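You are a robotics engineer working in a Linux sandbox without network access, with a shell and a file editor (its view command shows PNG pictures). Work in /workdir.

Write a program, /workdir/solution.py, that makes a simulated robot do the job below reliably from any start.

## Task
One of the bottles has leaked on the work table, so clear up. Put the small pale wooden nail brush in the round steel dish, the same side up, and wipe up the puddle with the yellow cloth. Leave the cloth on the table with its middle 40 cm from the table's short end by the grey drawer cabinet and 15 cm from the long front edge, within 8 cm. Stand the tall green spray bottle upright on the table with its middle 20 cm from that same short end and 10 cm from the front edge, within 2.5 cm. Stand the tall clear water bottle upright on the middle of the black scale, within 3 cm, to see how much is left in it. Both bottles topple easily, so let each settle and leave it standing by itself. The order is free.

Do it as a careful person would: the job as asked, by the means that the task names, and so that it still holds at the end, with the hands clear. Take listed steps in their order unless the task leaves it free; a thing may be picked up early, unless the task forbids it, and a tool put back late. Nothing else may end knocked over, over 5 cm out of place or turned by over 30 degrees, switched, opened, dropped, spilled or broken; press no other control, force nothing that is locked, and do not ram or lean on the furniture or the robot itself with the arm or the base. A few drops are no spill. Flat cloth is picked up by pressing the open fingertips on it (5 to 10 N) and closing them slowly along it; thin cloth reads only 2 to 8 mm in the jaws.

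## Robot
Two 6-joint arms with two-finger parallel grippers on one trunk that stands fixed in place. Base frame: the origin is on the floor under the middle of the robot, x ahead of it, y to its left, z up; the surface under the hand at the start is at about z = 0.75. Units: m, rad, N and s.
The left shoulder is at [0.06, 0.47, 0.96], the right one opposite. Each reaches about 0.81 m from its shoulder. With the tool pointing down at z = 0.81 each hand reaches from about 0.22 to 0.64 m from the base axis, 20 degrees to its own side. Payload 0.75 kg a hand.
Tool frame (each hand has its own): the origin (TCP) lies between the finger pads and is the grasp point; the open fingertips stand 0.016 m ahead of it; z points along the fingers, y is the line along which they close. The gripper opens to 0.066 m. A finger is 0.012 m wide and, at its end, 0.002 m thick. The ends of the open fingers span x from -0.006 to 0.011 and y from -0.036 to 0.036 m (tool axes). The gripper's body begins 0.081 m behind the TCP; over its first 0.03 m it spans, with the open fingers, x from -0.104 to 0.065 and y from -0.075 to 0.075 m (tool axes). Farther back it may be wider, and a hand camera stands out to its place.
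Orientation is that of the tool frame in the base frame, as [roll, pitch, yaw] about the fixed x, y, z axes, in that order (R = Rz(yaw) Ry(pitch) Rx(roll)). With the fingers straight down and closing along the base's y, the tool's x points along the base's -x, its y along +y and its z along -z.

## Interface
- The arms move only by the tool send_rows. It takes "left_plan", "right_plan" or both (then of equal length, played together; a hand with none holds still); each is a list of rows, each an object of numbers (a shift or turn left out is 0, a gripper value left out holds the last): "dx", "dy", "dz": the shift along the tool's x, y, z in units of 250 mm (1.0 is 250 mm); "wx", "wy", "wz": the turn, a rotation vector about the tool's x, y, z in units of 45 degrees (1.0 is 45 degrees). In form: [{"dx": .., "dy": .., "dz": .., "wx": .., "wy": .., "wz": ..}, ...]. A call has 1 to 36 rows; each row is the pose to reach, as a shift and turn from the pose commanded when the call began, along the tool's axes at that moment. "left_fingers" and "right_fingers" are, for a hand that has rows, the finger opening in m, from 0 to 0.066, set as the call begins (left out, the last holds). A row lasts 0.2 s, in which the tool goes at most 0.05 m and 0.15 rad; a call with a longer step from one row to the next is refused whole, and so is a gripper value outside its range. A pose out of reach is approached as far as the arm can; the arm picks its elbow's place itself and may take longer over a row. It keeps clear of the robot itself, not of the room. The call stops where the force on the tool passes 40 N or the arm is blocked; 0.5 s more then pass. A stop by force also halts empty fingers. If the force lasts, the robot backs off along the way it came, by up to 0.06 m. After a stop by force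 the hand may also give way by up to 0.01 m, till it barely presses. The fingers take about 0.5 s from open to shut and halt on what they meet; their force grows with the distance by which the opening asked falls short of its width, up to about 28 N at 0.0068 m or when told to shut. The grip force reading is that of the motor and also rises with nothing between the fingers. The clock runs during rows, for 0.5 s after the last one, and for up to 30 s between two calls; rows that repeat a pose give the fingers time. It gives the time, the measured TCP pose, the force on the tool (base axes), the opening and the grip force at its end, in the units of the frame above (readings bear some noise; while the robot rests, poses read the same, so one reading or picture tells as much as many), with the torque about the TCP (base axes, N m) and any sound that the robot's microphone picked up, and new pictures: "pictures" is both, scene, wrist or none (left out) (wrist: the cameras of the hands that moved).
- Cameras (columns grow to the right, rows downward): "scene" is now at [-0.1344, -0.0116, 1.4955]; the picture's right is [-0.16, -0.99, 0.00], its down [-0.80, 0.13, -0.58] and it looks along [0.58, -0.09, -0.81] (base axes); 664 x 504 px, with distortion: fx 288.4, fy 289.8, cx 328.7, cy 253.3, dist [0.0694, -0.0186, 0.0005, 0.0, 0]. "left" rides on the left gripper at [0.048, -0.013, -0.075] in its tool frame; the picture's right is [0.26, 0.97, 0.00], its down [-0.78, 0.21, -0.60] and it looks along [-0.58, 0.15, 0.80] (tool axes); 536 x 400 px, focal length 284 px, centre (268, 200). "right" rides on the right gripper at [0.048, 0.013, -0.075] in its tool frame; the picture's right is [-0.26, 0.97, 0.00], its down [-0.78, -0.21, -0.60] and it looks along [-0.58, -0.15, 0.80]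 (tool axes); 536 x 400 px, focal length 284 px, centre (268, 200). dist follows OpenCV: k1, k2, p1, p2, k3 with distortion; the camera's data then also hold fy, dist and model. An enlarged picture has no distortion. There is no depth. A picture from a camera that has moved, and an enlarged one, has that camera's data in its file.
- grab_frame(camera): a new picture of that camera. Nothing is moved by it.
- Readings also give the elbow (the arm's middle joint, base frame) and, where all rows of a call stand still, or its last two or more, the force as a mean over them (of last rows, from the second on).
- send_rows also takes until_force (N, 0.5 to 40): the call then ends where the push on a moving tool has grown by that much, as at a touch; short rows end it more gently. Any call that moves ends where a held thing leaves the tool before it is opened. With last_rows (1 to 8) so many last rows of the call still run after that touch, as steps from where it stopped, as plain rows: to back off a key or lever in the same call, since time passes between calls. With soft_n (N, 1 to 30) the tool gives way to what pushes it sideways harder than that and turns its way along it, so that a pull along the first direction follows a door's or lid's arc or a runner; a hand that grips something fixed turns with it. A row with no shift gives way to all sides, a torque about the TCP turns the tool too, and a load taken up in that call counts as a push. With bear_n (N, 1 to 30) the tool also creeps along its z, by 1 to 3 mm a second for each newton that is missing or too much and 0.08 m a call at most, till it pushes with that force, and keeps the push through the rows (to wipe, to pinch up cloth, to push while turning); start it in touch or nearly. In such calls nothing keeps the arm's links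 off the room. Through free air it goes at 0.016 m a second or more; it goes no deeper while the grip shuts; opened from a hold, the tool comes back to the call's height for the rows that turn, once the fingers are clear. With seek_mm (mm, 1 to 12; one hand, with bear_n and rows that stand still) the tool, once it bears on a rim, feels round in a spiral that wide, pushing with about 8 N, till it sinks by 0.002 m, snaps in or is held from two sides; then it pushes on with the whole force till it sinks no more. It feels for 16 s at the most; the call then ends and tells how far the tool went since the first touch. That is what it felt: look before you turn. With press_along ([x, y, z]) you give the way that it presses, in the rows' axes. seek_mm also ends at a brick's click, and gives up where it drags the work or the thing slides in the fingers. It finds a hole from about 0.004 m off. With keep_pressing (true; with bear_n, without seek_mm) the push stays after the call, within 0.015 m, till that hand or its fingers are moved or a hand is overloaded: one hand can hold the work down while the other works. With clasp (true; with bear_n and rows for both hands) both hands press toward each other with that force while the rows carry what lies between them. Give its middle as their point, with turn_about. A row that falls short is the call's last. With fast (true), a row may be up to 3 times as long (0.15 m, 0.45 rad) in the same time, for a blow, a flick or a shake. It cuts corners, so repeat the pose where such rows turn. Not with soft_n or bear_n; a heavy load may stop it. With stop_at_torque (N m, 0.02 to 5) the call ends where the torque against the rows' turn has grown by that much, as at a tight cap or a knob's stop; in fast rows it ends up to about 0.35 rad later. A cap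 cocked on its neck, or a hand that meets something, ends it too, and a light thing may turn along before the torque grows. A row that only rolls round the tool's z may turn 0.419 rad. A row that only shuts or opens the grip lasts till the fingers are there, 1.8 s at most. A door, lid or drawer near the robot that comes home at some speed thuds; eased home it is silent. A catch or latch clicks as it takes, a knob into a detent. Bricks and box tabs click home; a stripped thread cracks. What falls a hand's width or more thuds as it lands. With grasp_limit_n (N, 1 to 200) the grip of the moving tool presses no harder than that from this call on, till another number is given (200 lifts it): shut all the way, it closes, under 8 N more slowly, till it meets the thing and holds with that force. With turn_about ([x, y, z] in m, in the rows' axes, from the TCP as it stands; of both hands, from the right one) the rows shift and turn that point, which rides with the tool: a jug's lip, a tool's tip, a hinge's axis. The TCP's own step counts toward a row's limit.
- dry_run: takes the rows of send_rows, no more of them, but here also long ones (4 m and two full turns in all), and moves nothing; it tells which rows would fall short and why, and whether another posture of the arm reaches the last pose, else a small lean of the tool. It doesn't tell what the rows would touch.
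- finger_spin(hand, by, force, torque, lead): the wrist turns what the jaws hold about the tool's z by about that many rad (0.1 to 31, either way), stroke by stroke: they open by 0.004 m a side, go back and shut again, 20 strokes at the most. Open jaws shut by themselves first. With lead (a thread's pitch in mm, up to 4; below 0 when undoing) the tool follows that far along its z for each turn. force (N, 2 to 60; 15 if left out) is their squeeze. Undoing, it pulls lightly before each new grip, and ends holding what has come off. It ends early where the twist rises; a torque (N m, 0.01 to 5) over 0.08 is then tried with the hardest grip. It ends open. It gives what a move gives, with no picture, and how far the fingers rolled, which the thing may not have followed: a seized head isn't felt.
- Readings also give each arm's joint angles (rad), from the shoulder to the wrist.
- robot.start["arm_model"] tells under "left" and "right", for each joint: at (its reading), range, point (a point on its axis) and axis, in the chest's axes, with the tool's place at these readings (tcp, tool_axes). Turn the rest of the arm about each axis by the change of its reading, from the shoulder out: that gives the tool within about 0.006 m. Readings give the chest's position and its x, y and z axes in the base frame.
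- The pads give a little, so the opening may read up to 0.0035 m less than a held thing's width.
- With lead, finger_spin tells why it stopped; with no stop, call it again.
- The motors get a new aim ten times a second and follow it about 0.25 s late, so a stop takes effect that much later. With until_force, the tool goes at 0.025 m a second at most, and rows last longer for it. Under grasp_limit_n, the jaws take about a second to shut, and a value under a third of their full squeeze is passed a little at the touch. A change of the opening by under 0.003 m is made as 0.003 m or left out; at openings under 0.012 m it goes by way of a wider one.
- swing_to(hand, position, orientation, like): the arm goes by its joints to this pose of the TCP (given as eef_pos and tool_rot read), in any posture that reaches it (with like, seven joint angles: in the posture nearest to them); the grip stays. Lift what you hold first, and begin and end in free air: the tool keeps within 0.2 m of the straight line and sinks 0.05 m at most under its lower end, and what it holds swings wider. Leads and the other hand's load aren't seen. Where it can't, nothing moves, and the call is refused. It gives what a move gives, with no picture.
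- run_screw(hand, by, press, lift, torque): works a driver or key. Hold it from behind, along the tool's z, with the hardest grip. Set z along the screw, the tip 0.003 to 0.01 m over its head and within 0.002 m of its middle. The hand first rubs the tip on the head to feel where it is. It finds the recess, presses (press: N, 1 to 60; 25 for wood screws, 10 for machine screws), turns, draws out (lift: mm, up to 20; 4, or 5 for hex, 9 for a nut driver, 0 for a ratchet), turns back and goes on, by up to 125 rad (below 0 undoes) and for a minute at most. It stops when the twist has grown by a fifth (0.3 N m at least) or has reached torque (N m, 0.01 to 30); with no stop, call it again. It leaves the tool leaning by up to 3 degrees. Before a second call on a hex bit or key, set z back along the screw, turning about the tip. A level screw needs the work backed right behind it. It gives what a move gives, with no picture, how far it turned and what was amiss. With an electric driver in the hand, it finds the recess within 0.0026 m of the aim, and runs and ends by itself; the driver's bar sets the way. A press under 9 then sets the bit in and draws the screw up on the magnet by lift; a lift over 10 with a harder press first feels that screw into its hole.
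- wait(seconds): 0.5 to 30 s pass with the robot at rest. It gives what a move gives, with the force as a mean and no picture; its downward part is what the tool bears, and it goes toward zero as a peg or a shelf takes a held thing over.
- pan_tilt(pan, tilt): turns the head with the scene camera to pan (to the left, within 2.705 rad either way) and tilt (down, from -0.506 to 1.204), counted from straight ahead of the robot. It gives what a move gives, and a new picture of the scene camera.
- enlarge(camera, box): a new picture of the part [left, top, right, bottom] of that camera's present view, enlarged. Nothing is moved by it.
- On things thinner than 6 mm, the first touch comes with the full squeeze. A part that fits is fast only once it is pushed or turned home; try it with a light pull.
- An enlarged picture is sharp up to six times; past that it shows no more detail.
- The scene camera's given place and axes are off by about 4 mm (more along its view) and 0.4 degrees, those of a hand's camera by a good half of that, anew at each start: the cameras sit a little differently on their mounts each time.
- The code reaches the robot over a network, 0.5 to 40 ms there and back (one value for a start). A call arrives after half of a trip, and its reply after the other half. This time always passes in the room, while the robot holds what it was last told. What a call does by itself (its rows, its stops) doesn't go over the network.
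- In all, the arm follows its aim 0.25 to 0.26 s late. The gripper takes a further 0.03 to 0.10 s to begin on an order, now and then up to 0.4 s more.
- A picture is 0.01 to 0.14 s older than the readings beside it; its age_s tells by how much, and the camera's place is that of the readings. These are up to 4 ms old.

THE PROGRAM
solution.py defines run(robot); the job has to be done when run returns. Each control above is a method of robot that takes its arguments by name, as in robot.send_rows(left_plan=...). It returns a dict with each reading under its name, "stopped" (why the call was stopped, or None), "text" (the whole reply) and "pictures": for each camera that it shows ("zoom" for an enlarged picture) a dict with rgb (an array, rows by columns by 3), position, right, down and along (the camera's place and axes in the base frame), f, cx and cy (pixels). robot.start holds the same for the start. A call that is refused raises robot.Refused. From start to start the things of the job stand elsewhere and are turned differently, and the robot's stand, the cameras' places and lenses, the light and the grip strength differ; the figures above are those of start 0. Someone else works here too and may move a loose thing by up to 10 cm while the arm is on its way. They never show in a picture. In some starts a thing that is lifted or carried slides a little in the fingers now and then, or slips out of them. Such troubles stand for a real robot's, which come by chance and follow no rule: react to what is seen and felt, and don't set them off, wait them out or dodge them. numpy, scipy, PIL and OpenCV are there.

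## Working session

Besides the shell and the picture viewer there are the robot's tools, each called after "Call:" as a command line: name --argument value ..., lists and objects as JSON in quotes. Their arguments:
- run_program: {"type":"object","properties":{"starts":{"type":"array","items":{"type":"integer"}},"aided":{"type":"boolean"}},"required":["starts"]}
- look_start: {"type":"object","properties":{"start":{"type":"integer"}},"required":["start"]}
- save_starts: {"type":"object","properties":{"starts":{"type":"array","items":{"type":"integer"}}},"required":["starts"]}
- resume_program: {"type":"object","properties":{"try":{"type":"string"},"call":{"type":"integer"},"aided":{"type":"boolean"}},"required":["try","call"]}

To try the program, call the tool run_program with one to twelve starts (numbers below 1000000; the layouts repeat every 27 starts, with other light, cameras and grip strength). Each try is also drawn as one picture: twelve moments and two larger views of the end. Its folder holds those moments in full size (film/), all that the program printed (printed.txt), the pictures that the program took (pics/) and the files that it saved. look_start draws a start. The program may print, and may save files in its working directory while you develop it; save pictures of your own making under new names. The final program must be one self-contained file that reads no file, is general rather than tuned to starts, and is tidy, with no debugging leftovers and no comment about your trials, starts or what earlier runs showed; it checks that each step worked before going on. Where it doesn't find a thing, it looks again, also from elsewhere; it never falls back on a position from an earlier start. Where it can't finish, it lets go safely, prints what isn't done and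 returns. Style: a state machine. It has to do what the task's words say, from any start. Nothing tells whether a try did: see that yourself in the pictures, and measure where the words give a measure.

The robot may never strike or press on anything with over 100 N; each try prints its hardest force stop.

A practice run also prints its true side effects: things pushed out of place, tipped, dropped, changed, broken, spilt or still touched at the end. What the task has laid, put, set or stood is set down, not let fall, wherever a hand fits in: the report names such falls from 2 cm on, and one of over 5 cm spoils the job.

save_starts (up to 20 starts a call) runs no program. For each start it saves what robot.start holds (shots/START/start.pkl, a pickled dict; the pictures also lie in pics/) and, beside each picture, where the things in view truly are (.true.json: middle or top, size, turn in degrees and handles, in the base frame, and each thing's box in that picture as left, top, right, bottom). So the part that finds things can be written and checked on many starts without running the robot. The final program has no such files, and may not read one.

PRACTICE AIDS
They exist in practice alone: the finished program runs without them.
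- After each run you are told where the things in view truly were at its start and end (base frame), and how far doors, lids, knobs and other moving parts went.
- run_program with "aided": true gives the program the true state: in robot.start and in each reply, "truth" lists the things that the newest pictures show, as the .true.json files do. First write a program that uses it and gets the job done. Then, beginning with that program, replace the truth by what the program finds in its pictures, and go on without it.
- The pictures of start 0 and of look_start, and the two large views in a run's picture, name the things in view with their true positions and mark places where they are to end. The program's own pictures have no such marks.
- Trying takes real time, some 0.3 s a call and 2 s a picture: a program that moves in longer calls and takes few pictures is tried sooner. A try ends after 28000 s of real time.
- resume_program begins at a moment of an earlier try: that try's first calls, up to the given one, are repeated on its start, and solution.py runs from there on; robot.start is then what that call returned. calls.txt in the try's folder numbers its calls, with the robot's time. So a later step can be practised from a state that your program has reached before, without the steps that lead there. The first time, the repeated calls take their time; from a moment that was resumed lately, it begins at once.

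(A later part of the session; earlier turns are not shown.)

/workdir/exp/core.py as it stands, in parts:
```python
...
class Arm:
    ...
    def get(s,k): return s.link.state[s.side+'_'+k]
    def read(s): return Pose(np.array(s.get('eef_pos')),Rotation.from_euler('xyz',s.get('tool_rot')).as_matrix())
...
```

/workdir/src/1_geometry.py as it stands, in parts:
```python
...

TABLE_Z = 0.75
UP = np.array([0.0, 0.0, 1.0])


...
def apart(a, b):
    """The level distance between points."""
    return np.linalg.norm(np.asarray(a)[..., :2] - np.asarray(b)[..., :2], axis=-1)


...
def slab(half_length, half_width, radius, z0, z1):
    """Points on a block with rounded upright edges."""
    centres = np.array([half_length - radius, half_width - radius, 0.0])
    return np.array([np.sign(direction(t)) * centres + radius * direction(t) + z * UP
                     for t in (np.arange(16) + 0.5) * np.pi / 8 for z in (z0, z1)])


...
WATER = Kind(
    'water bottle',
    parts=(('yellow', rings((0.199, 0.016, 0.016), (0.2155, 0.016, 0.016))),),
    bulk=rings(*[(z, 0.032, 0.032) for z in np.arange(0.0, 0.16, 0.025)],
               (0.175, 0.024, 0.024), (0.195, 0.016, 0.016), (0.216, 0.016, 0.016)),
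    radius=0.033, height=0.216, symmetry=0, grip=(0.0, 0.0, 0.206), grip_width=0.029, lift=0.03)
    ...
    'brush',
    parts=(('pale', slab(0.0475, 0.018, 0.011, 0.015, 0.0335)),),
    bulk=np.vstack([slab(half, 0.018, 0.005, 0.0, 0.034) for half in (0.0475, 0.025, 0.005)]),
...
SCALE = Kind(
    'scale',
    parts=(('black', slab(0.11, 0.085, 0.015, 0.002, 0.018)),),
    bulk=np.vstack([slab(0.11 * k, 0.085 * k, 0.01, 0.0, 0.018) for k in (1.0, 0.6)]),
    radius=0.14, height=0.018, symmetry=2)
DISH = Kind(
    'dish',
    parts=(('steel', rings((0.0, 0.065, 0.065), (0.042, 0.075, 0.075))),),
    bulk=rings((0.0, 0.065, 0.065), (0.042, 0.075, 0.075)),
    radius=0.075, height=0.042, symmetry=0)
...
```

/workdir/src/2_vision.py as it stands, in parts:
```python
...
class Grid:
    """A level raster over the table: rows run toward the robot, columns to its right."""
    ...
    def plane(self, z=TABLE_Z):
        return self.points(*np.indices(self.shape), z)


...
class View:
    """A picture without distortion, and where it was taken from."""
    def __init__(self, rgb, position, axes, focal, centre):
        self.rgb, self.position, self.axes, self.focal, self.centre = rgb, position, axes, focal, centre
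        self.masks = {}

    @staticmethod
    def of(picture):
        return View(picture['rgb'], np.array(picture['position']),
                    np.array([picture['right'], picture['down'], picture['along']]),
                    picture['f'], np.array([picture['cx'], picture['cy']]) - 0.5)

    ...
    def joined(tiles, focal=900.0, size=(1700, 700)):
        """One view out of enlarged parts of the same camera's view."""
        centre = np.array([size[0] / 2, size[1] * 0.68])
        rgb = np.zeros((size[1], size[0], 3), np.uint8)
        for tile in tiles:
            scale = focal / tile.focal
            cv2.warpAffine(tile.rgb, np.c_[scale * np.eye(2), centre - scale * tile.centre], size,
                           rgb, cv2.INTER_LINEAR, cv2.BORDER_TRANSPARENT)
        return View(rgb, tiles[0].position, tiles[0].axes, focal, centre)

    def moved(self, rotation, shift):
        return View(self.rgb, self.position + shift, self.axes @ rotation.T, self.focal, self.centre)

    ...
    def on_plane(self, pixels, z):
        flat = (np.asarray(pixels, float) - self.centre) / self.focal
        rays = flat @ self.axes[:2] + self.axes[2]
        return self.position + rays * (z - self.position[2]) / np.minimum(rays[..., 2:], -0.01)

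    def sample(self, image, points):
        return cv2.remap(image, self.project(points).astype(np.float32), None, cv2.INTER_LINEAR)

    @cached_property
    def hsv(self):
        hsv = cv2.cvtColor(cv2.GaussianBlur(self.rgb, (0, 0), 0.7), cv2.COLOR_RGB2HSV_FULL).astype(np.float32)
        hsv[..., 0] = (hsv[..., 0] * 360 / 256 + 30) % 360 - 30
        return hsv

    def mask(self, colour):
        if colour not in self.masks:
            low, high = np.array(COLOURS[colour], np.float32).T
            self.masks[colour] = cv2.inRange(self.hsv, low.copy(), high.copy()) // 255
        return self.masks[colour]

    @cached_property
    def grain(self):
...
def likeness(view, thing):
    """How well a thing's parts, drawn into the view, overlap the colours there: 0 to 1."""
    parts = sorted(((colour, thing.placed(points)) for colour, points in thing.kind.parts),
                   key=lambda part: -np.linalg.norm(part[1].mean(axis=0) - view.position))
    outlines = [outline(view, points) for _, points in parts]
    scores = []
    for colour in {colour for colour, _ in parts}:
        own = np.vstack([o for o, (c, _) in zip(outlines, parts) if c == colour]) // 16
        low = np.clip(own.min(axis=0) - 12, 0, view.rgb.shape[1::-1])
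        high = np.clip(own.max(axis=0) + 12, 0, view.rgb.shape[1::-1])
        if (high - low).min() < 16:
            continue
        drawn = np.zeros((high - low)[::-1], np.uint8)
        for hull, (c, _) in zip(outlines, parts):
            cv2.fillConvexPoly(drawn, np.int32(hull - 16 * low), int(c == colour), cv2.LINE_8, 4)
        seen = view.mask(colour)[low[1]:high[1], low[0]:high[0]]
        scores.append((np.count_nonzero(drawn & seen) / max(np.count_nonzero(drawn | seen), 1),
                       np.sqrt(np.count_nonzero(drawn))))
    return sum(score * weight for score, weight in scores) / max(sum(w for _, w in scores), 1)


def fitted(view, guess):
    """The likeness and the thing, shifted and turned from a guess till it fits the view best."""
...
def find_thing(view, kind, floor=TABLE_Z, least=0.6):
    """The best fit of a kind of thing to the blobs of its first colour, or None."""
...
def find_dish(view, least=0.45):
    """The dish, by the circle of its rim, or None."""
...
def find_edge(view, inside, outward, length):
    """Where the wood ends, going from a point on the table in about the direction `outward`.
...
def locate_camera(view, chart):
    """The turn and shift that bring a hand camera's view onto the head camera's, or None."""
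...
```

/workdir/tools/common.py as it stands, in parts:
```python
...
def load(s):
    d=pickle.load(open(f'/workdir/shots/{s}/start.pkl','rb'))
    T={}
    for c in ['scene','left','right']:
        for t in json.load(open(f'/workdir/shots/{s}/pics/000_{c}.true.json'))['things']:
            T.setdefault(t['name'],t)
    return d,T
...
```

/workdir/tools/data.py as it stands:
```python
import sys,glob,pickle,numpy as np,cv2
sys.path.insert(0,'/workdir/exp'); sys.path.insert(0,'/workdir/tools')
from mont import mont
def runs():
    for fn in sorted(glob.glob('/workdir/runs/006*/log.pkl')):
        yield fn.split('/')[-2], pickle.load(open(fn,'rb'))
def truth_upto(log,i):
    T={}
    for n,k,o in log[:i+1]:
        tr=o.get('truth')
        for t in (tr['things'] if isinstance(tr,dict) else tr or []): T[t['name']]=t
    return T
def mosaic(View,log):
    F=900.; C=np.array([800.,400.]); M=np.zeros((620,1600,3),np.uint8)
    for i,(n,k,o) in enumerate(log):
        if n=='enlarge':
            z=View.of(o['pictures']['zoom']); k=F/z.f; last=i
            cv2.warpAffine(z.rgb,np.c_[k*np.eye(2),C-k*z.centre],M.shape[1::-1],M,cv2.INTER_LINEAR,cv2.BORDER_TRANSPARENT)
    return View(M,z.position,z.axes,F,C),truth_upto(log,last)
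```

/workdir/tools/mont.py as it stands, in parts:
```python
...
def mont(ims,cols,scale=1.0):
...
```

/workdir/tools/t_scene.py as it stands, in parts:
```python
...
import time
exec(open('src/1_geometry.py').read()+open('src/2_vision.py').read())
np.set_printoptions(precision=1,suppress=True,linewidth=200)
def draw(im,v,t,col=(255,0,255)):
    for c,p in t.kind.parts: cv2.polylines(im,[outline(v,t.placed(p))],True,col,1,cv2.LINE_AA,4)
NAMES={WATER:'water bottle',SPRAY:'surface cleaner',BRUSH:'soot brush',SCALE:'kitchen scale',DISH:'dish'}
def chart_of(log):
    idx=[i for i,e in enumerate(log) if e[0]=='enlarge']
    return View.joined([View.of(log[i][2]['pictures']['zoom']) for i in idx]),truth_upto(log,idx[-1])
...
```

View /workdir/v/a.png

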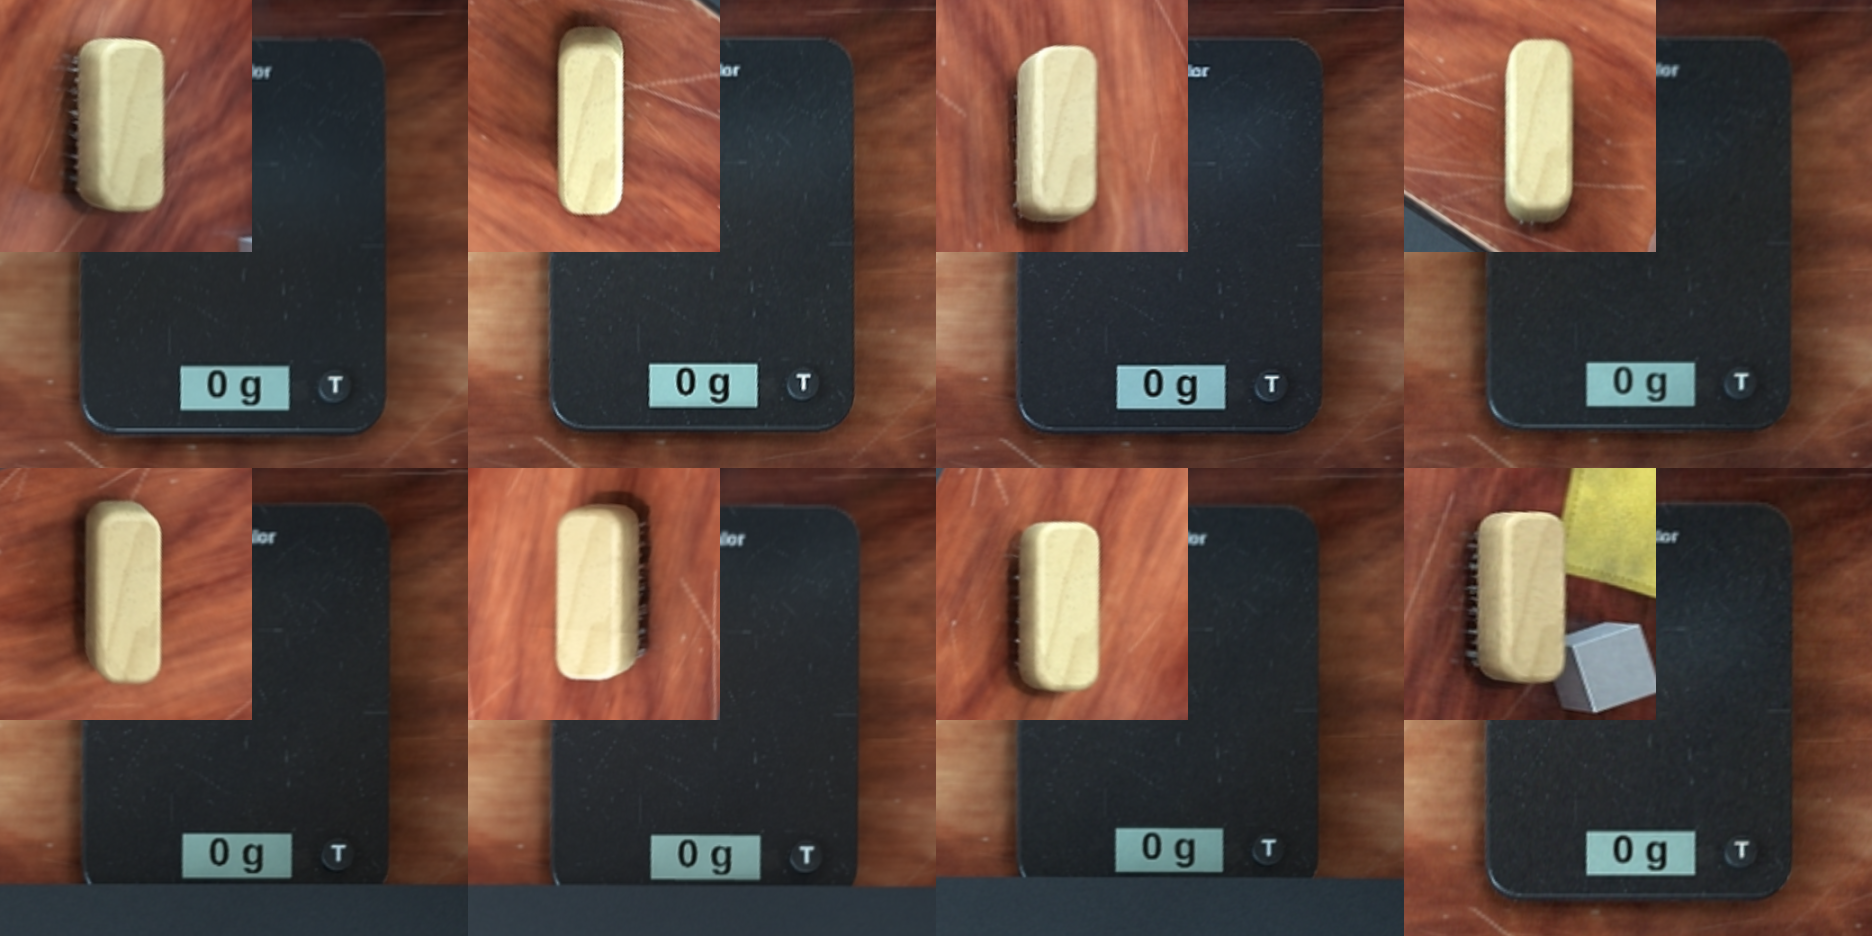

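```bash
cd /workdir; python - <<'E'
import re
g=open('src/1_geometry.py').read()
g=g.replace("parts=(('pale', slab(0.0475, 0.018, 0.011, 0.015, 0.0335)),),","parts=(('pale', np.vstack([slab(0.0465, 0.0175, 0.012, 0.018, 0.028),\n                               slab(0.042, 0.0135, 0.009, 0.016, 0.0335)])),),")
g=g.replace("slab(0.11, 0.085, 0.015, 0.002, 0.018)),),","slab(0.108, 0.083, 0.015, 0.015, 0.018)),),")
g=g.replace("TABLE_Z = 0.75\n","TABLE_Z = 0.75\nDECK_FRONT, DECK_Z = 0.18, 0.83         # the robot's own deck, on which the arms stand\n")
open('src/1_geometry.py','w').write(g)
v=open('src/2_vision.py').read()
v=v.replace('''        return View(rgb, tiles[0].position, tiles[0].axes, focal, centre)
''','''        view = View(rgb, tiles[0].position, tiles[0].axes, focal, centre)
        pixels = np.indices(size).T
        rgb[view.on_plane(pixels, DECK_Z)[..., 0] < DECK_FRONT + 0.004] = 0
        return view
''').replace('"""One view out of enlarged parts of the same camera\'s view."""','"""One view out of enlarged parts of the head camera\'s; black where it shows no table."""')
v=v.replace('''        seen = view.mask(colour)[low[1]:high[1], low[0]:high[0]]
        scores.append((np.count_nonzero(drawn & seen) / max(np.count_nonzero(drawn | seen), 1),
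                       np.sqrt(np.count_nonzero(drawn))))
''','''        window = np.s_[low[1]:high[1], low[0]:high[0]]
        drawn &= view.shown[window]
        seen = view.soft_mask(colour)[window]
        area, shared = np.count_nonzero(drawn), float((drawn * seen).sum())
        scores.append((shared / max(area + float(seen.sum()) - shared, 1.0), np.sqrt(area)))
''')
v=v.replace('''    @cached_property
    def grain(self):''','''    def soft_mask(self, colour):
        if colour not in self.soft_masks:
            self.soft_masks[colour] = cv2.GaussianBlur(np.float32(self.mask(colour)), (0, 0), 1.5)
        return self.soft_masks[colour]

    @cached_property
    def grain(self):''').replace("        self.masks = {}\n","        self.masks, self.soft_masks = {}, {}\n")
v=v.replace('''    @cached_property
    def hsv(self):''','''    @cached_property
    def shown(self):
        return cv2.erode(np.uint8(self.rgb.any(axis=2)), np.ones((3, 3)))

    @cached_property
    def hsv(self):''').replace("high.copy()) // 255","high.copy()) & self.shown")
open('src/2_vision.py','w').write(v)
E
python tools/t_scene.py
cat > tools/t_hand.py <<'E'
from t_scene import *
ims=[];ims2=[]
for name,log in runs():
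    ch,T=chart_of(log); S={k:(find_dish(ch) if k is DISH else find_thing(ch,k)) for k in NAMES}; s=name[9:]; first=True
    d=np.array(T['water bottle']['centre'][:2])-[0.39,-0.18]
    for i,(n,kw,o) in enumerate(log[1:],1):
        for h in('left','right'):
            p=o.get('pictures',{}).get(h)
            if not p: continue
            v=View.of(p); t0=time.time(); x=locate_camera(v,ch); dt=time.time()-t0
            if x: v=v.moved(*x)
            s+=' |%d'%(locate_camera.n if x else 0); tcp=np.array(o[h+'_eef_pos']); im=v.rgb[...,::-1].copy()
            if first:
                first=False; e=find_edge(v,np.array([0.42,0.2,0.75]),np.pi,0.3); s+=' front %.2f'%find_edge.score
                if e: s+=' %.1f %.1f'%((e[0][0]-0.22-d[0]-(S[WATER].foot[0]-0.39-d[0]))*1e3,np.degrees(e[1])-180)
                continue
            k=min((k for k in S if k is not SCALE),key=lambda k:apart(S[k].foot,tcp))
            if apart(S[k].foot,tcp)>0.04: s+=' cloth'; continue
            if k is DISH: t=find_dish(v,0); q=find_dish.score
            else: q,t=fitted(v,S[k])
            s+=' %s %.2f %s'%(k.name[:3],q,(t.foot-S[k].foot)[:2]*1e3)
            if k.symmetry: s+=' %.0f'%np.degrees(t.yaw-S[k].yaw)
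            draw(im,v,t); ims.append(im)
    print(s)
cv2.imwrite('v/a.png',mont(ims[:24],6,0.6)); cv2.imwrite('v/b.png',mont(ims[24:],6,0.6))
E
python tools/t_hand.py
```

```text
109 |wat 0.85 [-5.3  4.4] |sur 0.74 [-5.3  3.6] 1 |soo 0.89 [-2.8  6.3] 1 |kit 0.91 [-4.8  5. ] |dis 0.61 [-6.  4.] |cl [-8.8  2.8] |end 0.82 3.5 -0.2 0.5s
110 |wat 0.83 [ 3.  11.6] |sur 0.72 [ 4.  11.3] 0 |soo 0.87 [10.3 15.3] -1 |kit 0.91 [ 4.1 15.1] |dis 0.60 [11. 16.] |cl [ 4.5 12.2] |end 0.68 14.5 0.0 0.6s
111 |wat 0.79 [ 0.8 -4.1] |sur 0.72 [ 0.5 -6.2] -2 |soo 0.90 [ 3.5 -2.6] 0 |kit 0.89 [ 1.4 -5.7] |dis 0.66 [-2. -6.] |cl [-3.3 -7. ] |end 0.87 -6.5 -0.2 0.6s
112 |wat 0.83 [-1.3  0.1] |sur 0.76 [-2.3 -0.9] 0 |soo 0.90 [ 4.6 -0.4] -1 |kit 0.91 [0.1 0.8] |dis 0.64 [-1. -5.] |cl [-4.3 -5. ] |end 0.69 -4.5 -0.2 0.5s
113 |wat 0.83 [-1.3 -0.5] |sur 0.71 [-2.6 -0.5] 0 |soo 0.89 [2.5 2.6] 4 |kit 0.91 [-0.7  0.2] |dis 0.67 [1. 2.] |cl [-4.  -1.3] |end 0.58 1.5 -0.2 0.5s
114 |wat 0.79 [-1.1  3.8] |sur 0.74 [-1.5  3.8] 1 |soo 0.89 [4.  5.3] -1 |kit 0.91 [-0.3  4.6] |dis 0.67 [-1.  2.] |cl [-6.8  3.6] |end 0.59 0.5 -0.5 0.5s
115 |wat 0.75 [-2.3 -6.1] |sur 0.74 [-3.7 -6.7] 1 |soo 0.90 [ 0.3 -7.6] 0 |kit 0.92 [-1.7 -6. ] |dis 0.64 [ -4. -12.] |cl [ -7.3 -11.7] |end 0.65 -12.5 -0.2 0.5s
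116 |wat 0.67 [-11.   -3.6] |sur 0.68 [-10.9  -4.2] -2 |soo 0.90 [-4.6 -4.4] -0 |kit 0.91 [-10.   -2.6] |dis 0.66 [-12. -10.] |cl [-15.   -9.6] |end 0.63 -11.5 -0.5 0.5s
125 |wat 0.83 [ 3.  -3.4] |sur 0.73 [ 1.2 -2.9] -0 |soo 0.89 [ 6.1 -0. ] -0 |kit 0.92 [ 2.8 -3.8] |dis 0.62 [ 6. -3.] |cl [ 1.8 -5.3] |end 0.63 -3.5 -0.2 0.5s
127 |wat 0.84 [ 2.4 -1.3] |sur 0.72 [ 1.3 -1. ] 0 |soo 0.91 [5.5 1. ] 1 |kit 0.92 [ 2.3 -2.4] |dis 0.71 [ 6. -3.] |cl [ 1.2 -4.8] |end 0.58 -2.5 -0.5 0.5s
130 |wat 0.78 [-4.6  5.2] |sur 0.72 [-3.9  1.5] 1 |soo 0.90 [2.6 2.6] 1 |kit 0.92 [-5.   7.3] |dis 0.64 [-4. -4.] |cl [-11.7  24.3] |end 0.60 -3.5 -0.5 0.5s
132 |wat 0.85 [-4.7 -5.5] |sur 0.73 [-5.  -6.4] -0 |soo 0.87 [-3.3 -6.7] 0 |kit 0.91 [-4.6 -6.8] |dis 0.63 [ -8. -12.] |cl [ -9.6 -10.3] |end 0.82 -10.5 -0.2 0.5s
109 |175 front 0.81 5.8 0.2 |0 bru 0.86 [3.4 0.1] -5 |0 cloth |0 dis 0.51 [10. -6.] |61 spr 0.42 [-0.7 -0. ] 5 |121 wat 0.83 [ 4.8 -1. ]
110 |156 front 0.77 7.5 0.2 |124 bru 0.90 [-3.6 -2.1] 2 |0 cloth |0 dis 0.33 [  0. -10.] |89 spr 0.76 [-1.2  3.2] -1 |132 wat 0.81 [3.1 0.9]
111 |337 front 0.43 3.7 0.5 |104 bru 0.93 [-3.9 -3.3] 0 |33 cloth |0 dis 0.54 [20.  0.] |390 spr 0.70 [1.8 0.4] 2 |353 wat 0.86 [2.4 0. ]
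112 |532 front 0.51 7.8 -0.2 |232 bru 0.93 [-2.9 -0.8] 2 |66 cloth |61 dis 0.45 [2. 2.] |162 spr 0.73 [2.5 0.4] -1 |223 wat 0.82 [ 2.8 -0.4]
113 |489 front 0.81 4.8 0.0 |45 bru 0.93 [-3.3 -1.2] -4 |75 cloth |35 dis 0.45 [0. 0.] |649 spr 0.68 [ 1.7 -0.1] -0 |115 wat 0.83 [ 1.2 -0.5]
114 |429 front 0.50 7.6 -0.2 |140 bru 0.10 [-4.5 -4. ] 0 |53 cloth |0 dis 0.39 [ 2. -6.] |368 spr 0.59 [ 1.2 -0.6] -2 |223 wat 0.84 [2.8 0.4]
115 |303 front 0.58 6.8 0.0 |132 bru 0.94 [-1.3 -1.2] -1 |54 cloth |0 dis 0.41 [ 4. 10.] |299 spr 0.74 [ 2.3 -0.2] 1 |180 wat 0.83 [2.6 0.1]
116 |474 front 0.58 7.5 0.2 |210 bru 0.94 [-2.4 -1. ] 0 |78 cloth |0 dis 0.42 [10. 12.] |313 spr 0.74 [ 2.2 -0.1] 1 |304 wat 0.80 [ 3.3 -0.4]
125 |343 front 0.31 23.5 0.5 |184 bru 0.23 [ 1.5 -3.1] 3 |98 cloth |0 dis 0.40 [-16.   4.] |282 spr 0.53 [3.  0.4] 1 |208 wat 0.87 [1.9 0.4]
127 |285 front 0.31 15.2 -1.2 |163 bru 0.91 [-1.5 -1.2] -2 |98 cloth |25 dis 0.46 [0. 2.] |436 spr 0.61 [ 1.9 -0.3] 0 |216 wat 0.83 [2.6 0.2]
130 |389 front 0.30 29.2 1.5 |129 cloth |0 dis 0.36 [-2.  4.] |419 spr 0.66 [2. 1.] 1 |177 wat 0.74 [ 2.4 -0.9]
132 |306 front 0.72 4.2 0.0 |0 cloth |0 dis 0.36 [ 8. 12.] |95 spr 0.64 [ 2.3 -1.1] -0 |166 wat 0.85 [ 3.7 -0.3]
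```

View /workdir/v/a.png

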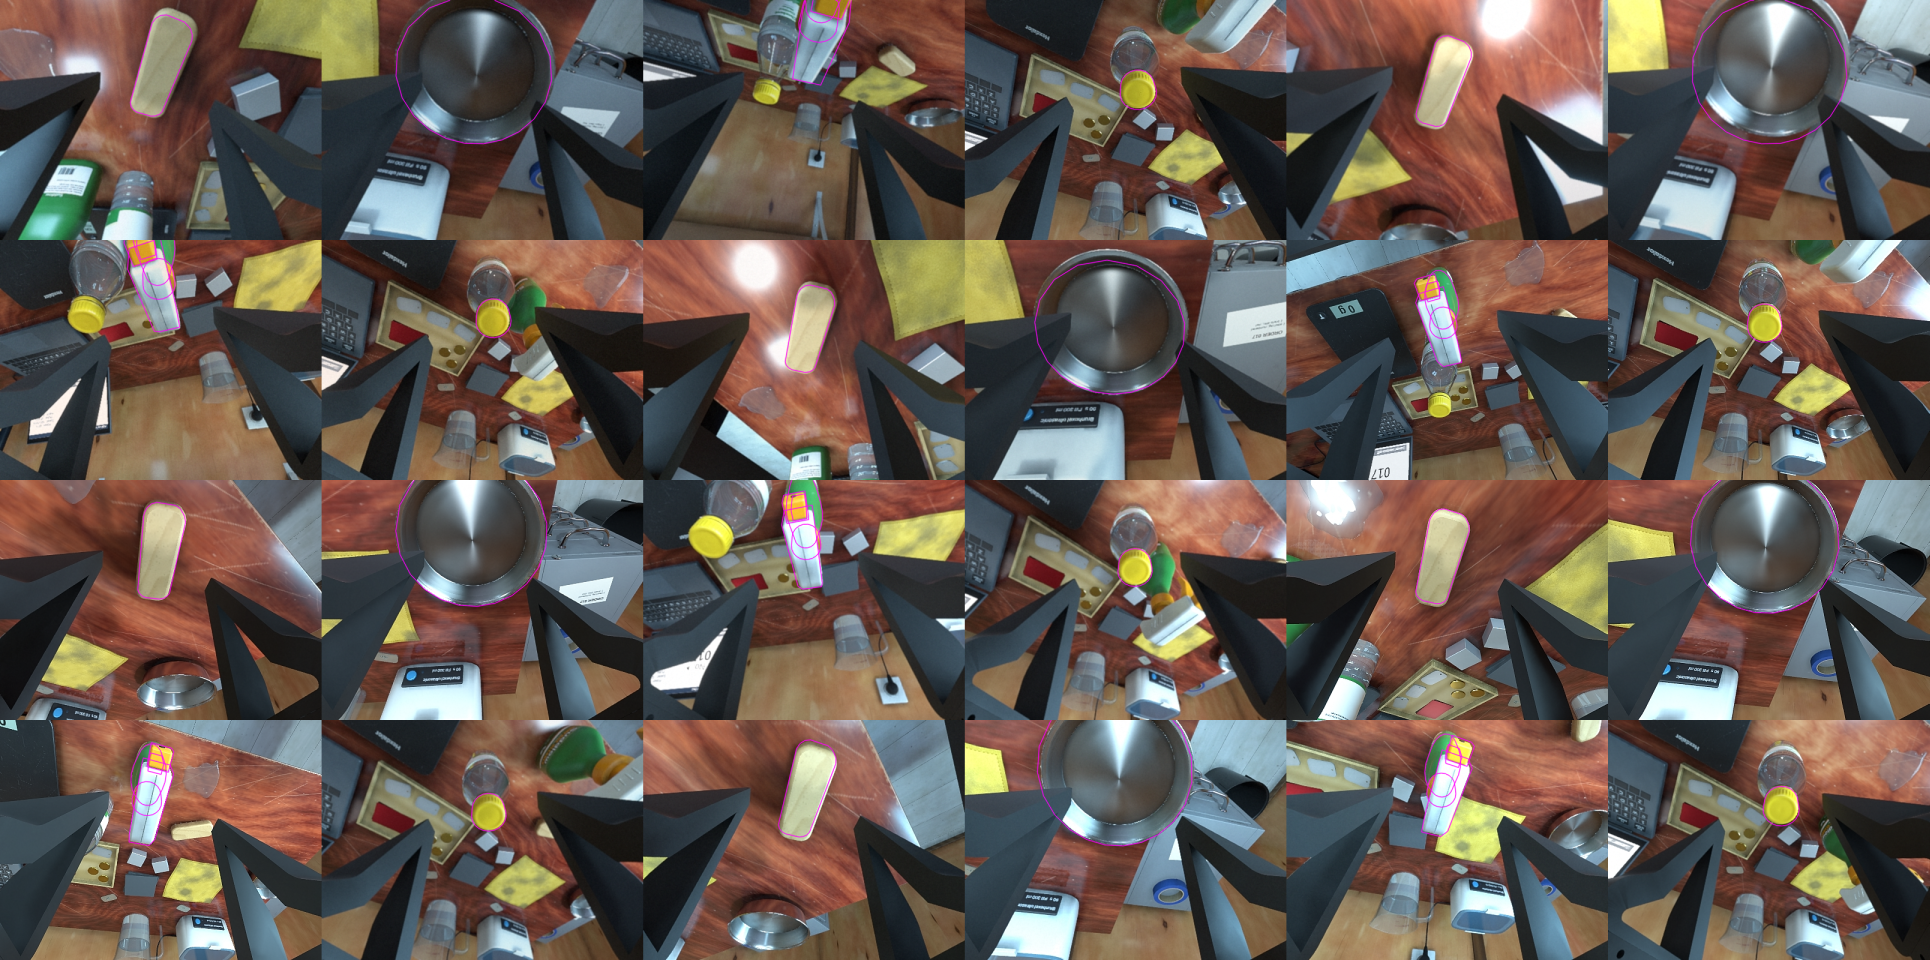

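```bash
cd /workdir; cat > tools/t_x.py <<'E'
from t_scene import *
ims=[]
for name,log in runs():
    pics=[(o['pictures']['left']) for n,k,o in log[1:] if 'left' in o.get('pictures',{})]
    if name[9:] in('114','125'):
        v=View.of(pics[1]); ims.append(v.rgb[...,::-1]); print(name,[tuple(v.rgb[y,275]) for y in range(60,200,20)],[tuple(v.hsv[y,275].astype(int)) for y in range(60,200,20)])
    if name[9:] in('125','127','130','111'):
        v=View.of(pics[0]); ch,T=chart_of(log); v=v.moved(*locate_camera(v,ch))
        g=Grid(0.08,0.45,-0.05,0.48,0.001); im=v.sample(v.rgb,g.plane())[...,::-1].copy(); m=v.sample(v.mask('wood'),g.plane())
        ims+= [im,m*255]
cv2.imwrite('v/a.png',mont(ims,4,0.9))
E
python tools/t_x.py | sed 's/np.uint8//g; s/np.int64//g'
```

```text
006_start114 [((237), (248), (207)), ((227), (238), (195)), ((222), (232), (190)), ((202), (213), (176)), ((196), (205), (168)), ((202), (213), (174)), ((191), (201), (162))] [((75), (42), (248)), ((74), (46), (238)), ((73), (46), (228)), ((75), (45), (211)), ((75), (46), (206)), ((77), (47), (211)), ((75), (48), (200))]
006_start125 [((150), (145), (114)), ((180), (183), (152)), ((199), (202), (166)), ((201), (205), (172)), ((159), (162), (132)), ((146), (152), (125)), ((144), (146), (115))] [((52), (61), (147)), ((66), (45), (177)), ((64), (44), (202)), ((67), (41), (204)), ((67), (47), (162)), ((71), (46), (151)), ((63), (55), (145))]
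```

View /workdir/v/a.png

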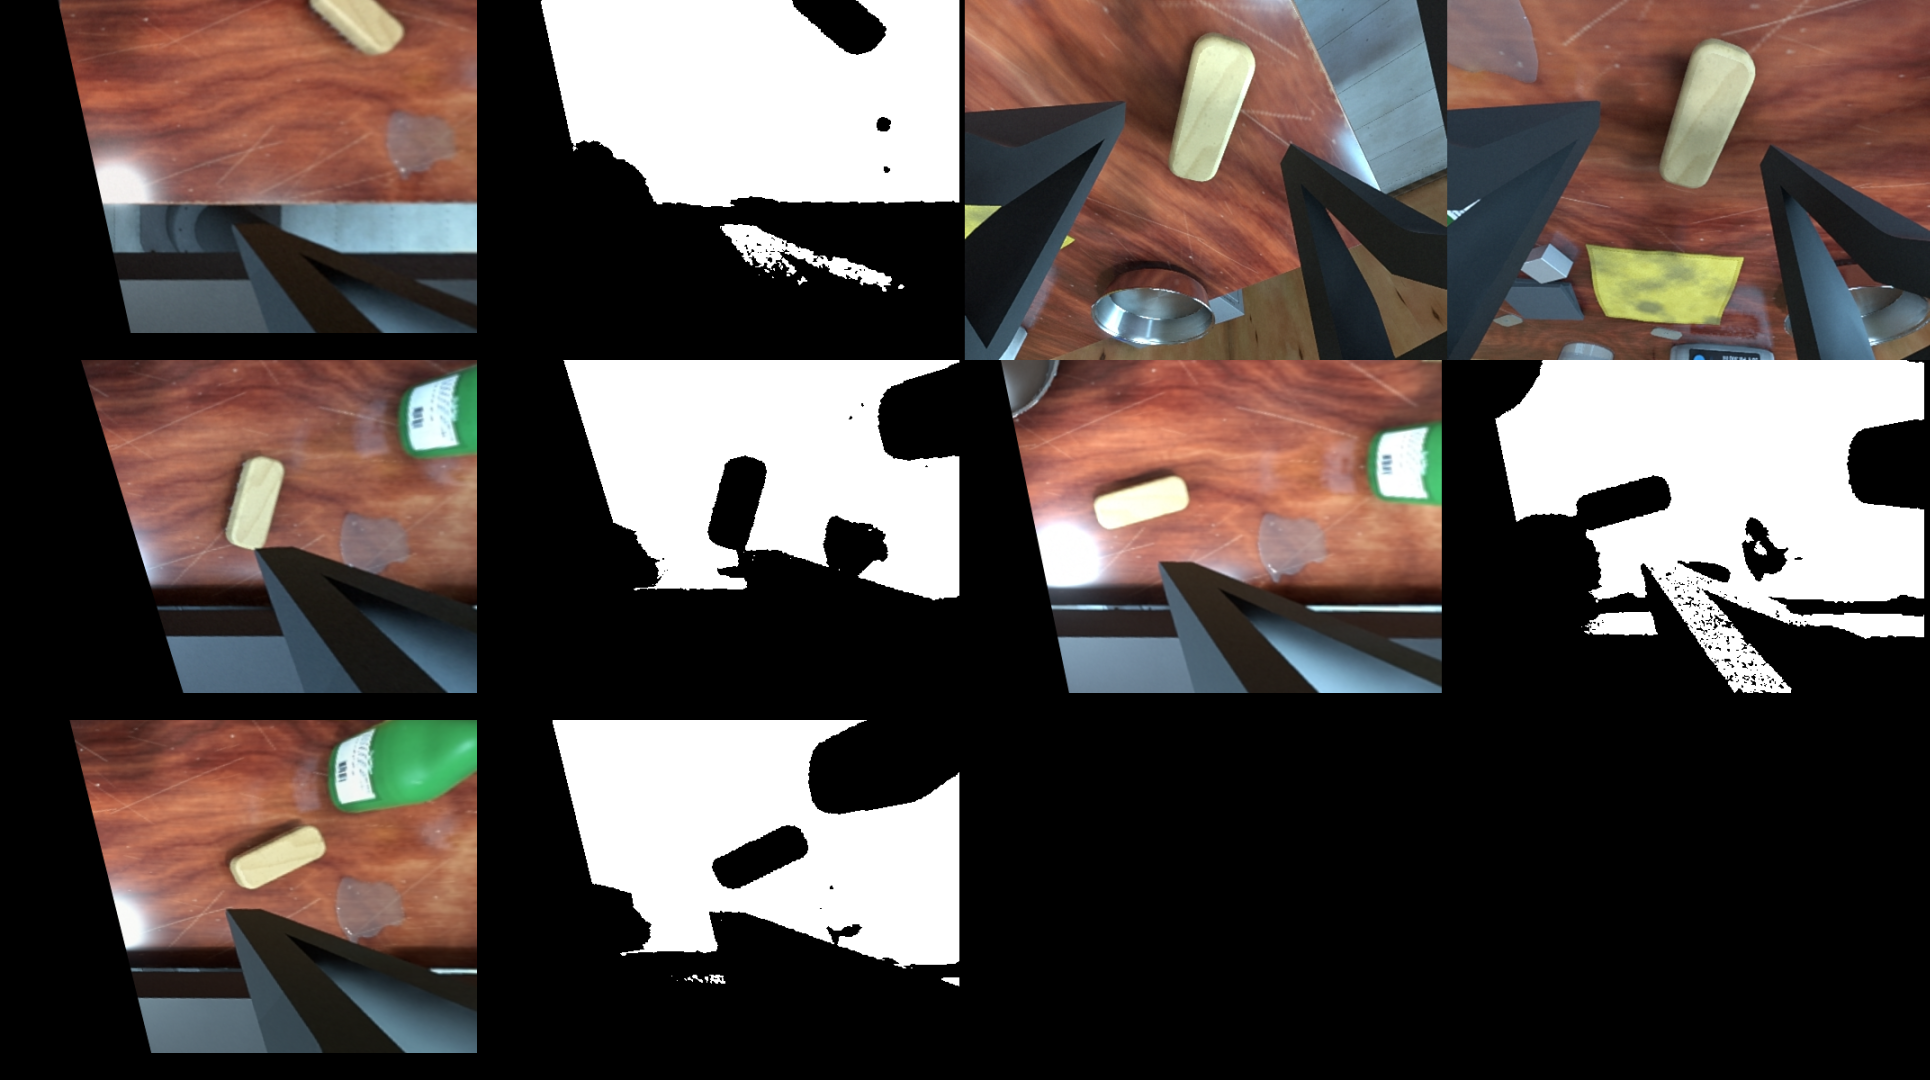

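```bash
cd /workdir; cat > tools/t_pud.py <<'E'
from t_scene import *
ims=[]
G=Grid(0.18,0.80,-0.3,0.5,0.002)
for name,log in runs():
    v,T=chart_of(log)
    top=v.sample(v.rgb,G.plane()); f=cv2.GaussianBlur(top.astype(np.float32),(0,0),0.6)
    b=(f[...,2]/(f[...,0]+1)); 
    med=cv2.medianBlur(np.uint8(np.clip(b,0,1)*255),61)/255.
    ims.append(np.hstack([np.uint8(np.clip(b,0,1)*255),np.uint8(np.clip((b-med)*600+60,0,255))]))
cv2.imwrite('v/a.png',mont(ims[:8],2,1.1))
log=pickle.load(open('runs/009_start7/log.pkl','rb')); ims=[]
for i in (12,24,36):
    v=View.of(log[i][2]['pictures']['zoom']); G=Grid(0.2,0.42,-0.08,0.22,0.001); f=cv2.GaussianBlur(v.sample(v.rgb,G.plane()).astype(np.float32),(0,0),0.8)
    b=(f[...,2]/(f[...,0]+1)); med=cv2.medianBlur(np.uint8(np.clip(b,0,1)*255),121)/255.
    ims.append(np.hstack([np.uint8(np.clip(b,0,1)*255),np.uint8(np.clip((b-med)*600+60,0,255))]))
cv2.imwrite('v/b.png',mont(ims,1,1.5))
E
python tools/t_pud.py
```

```text
(no output)
```

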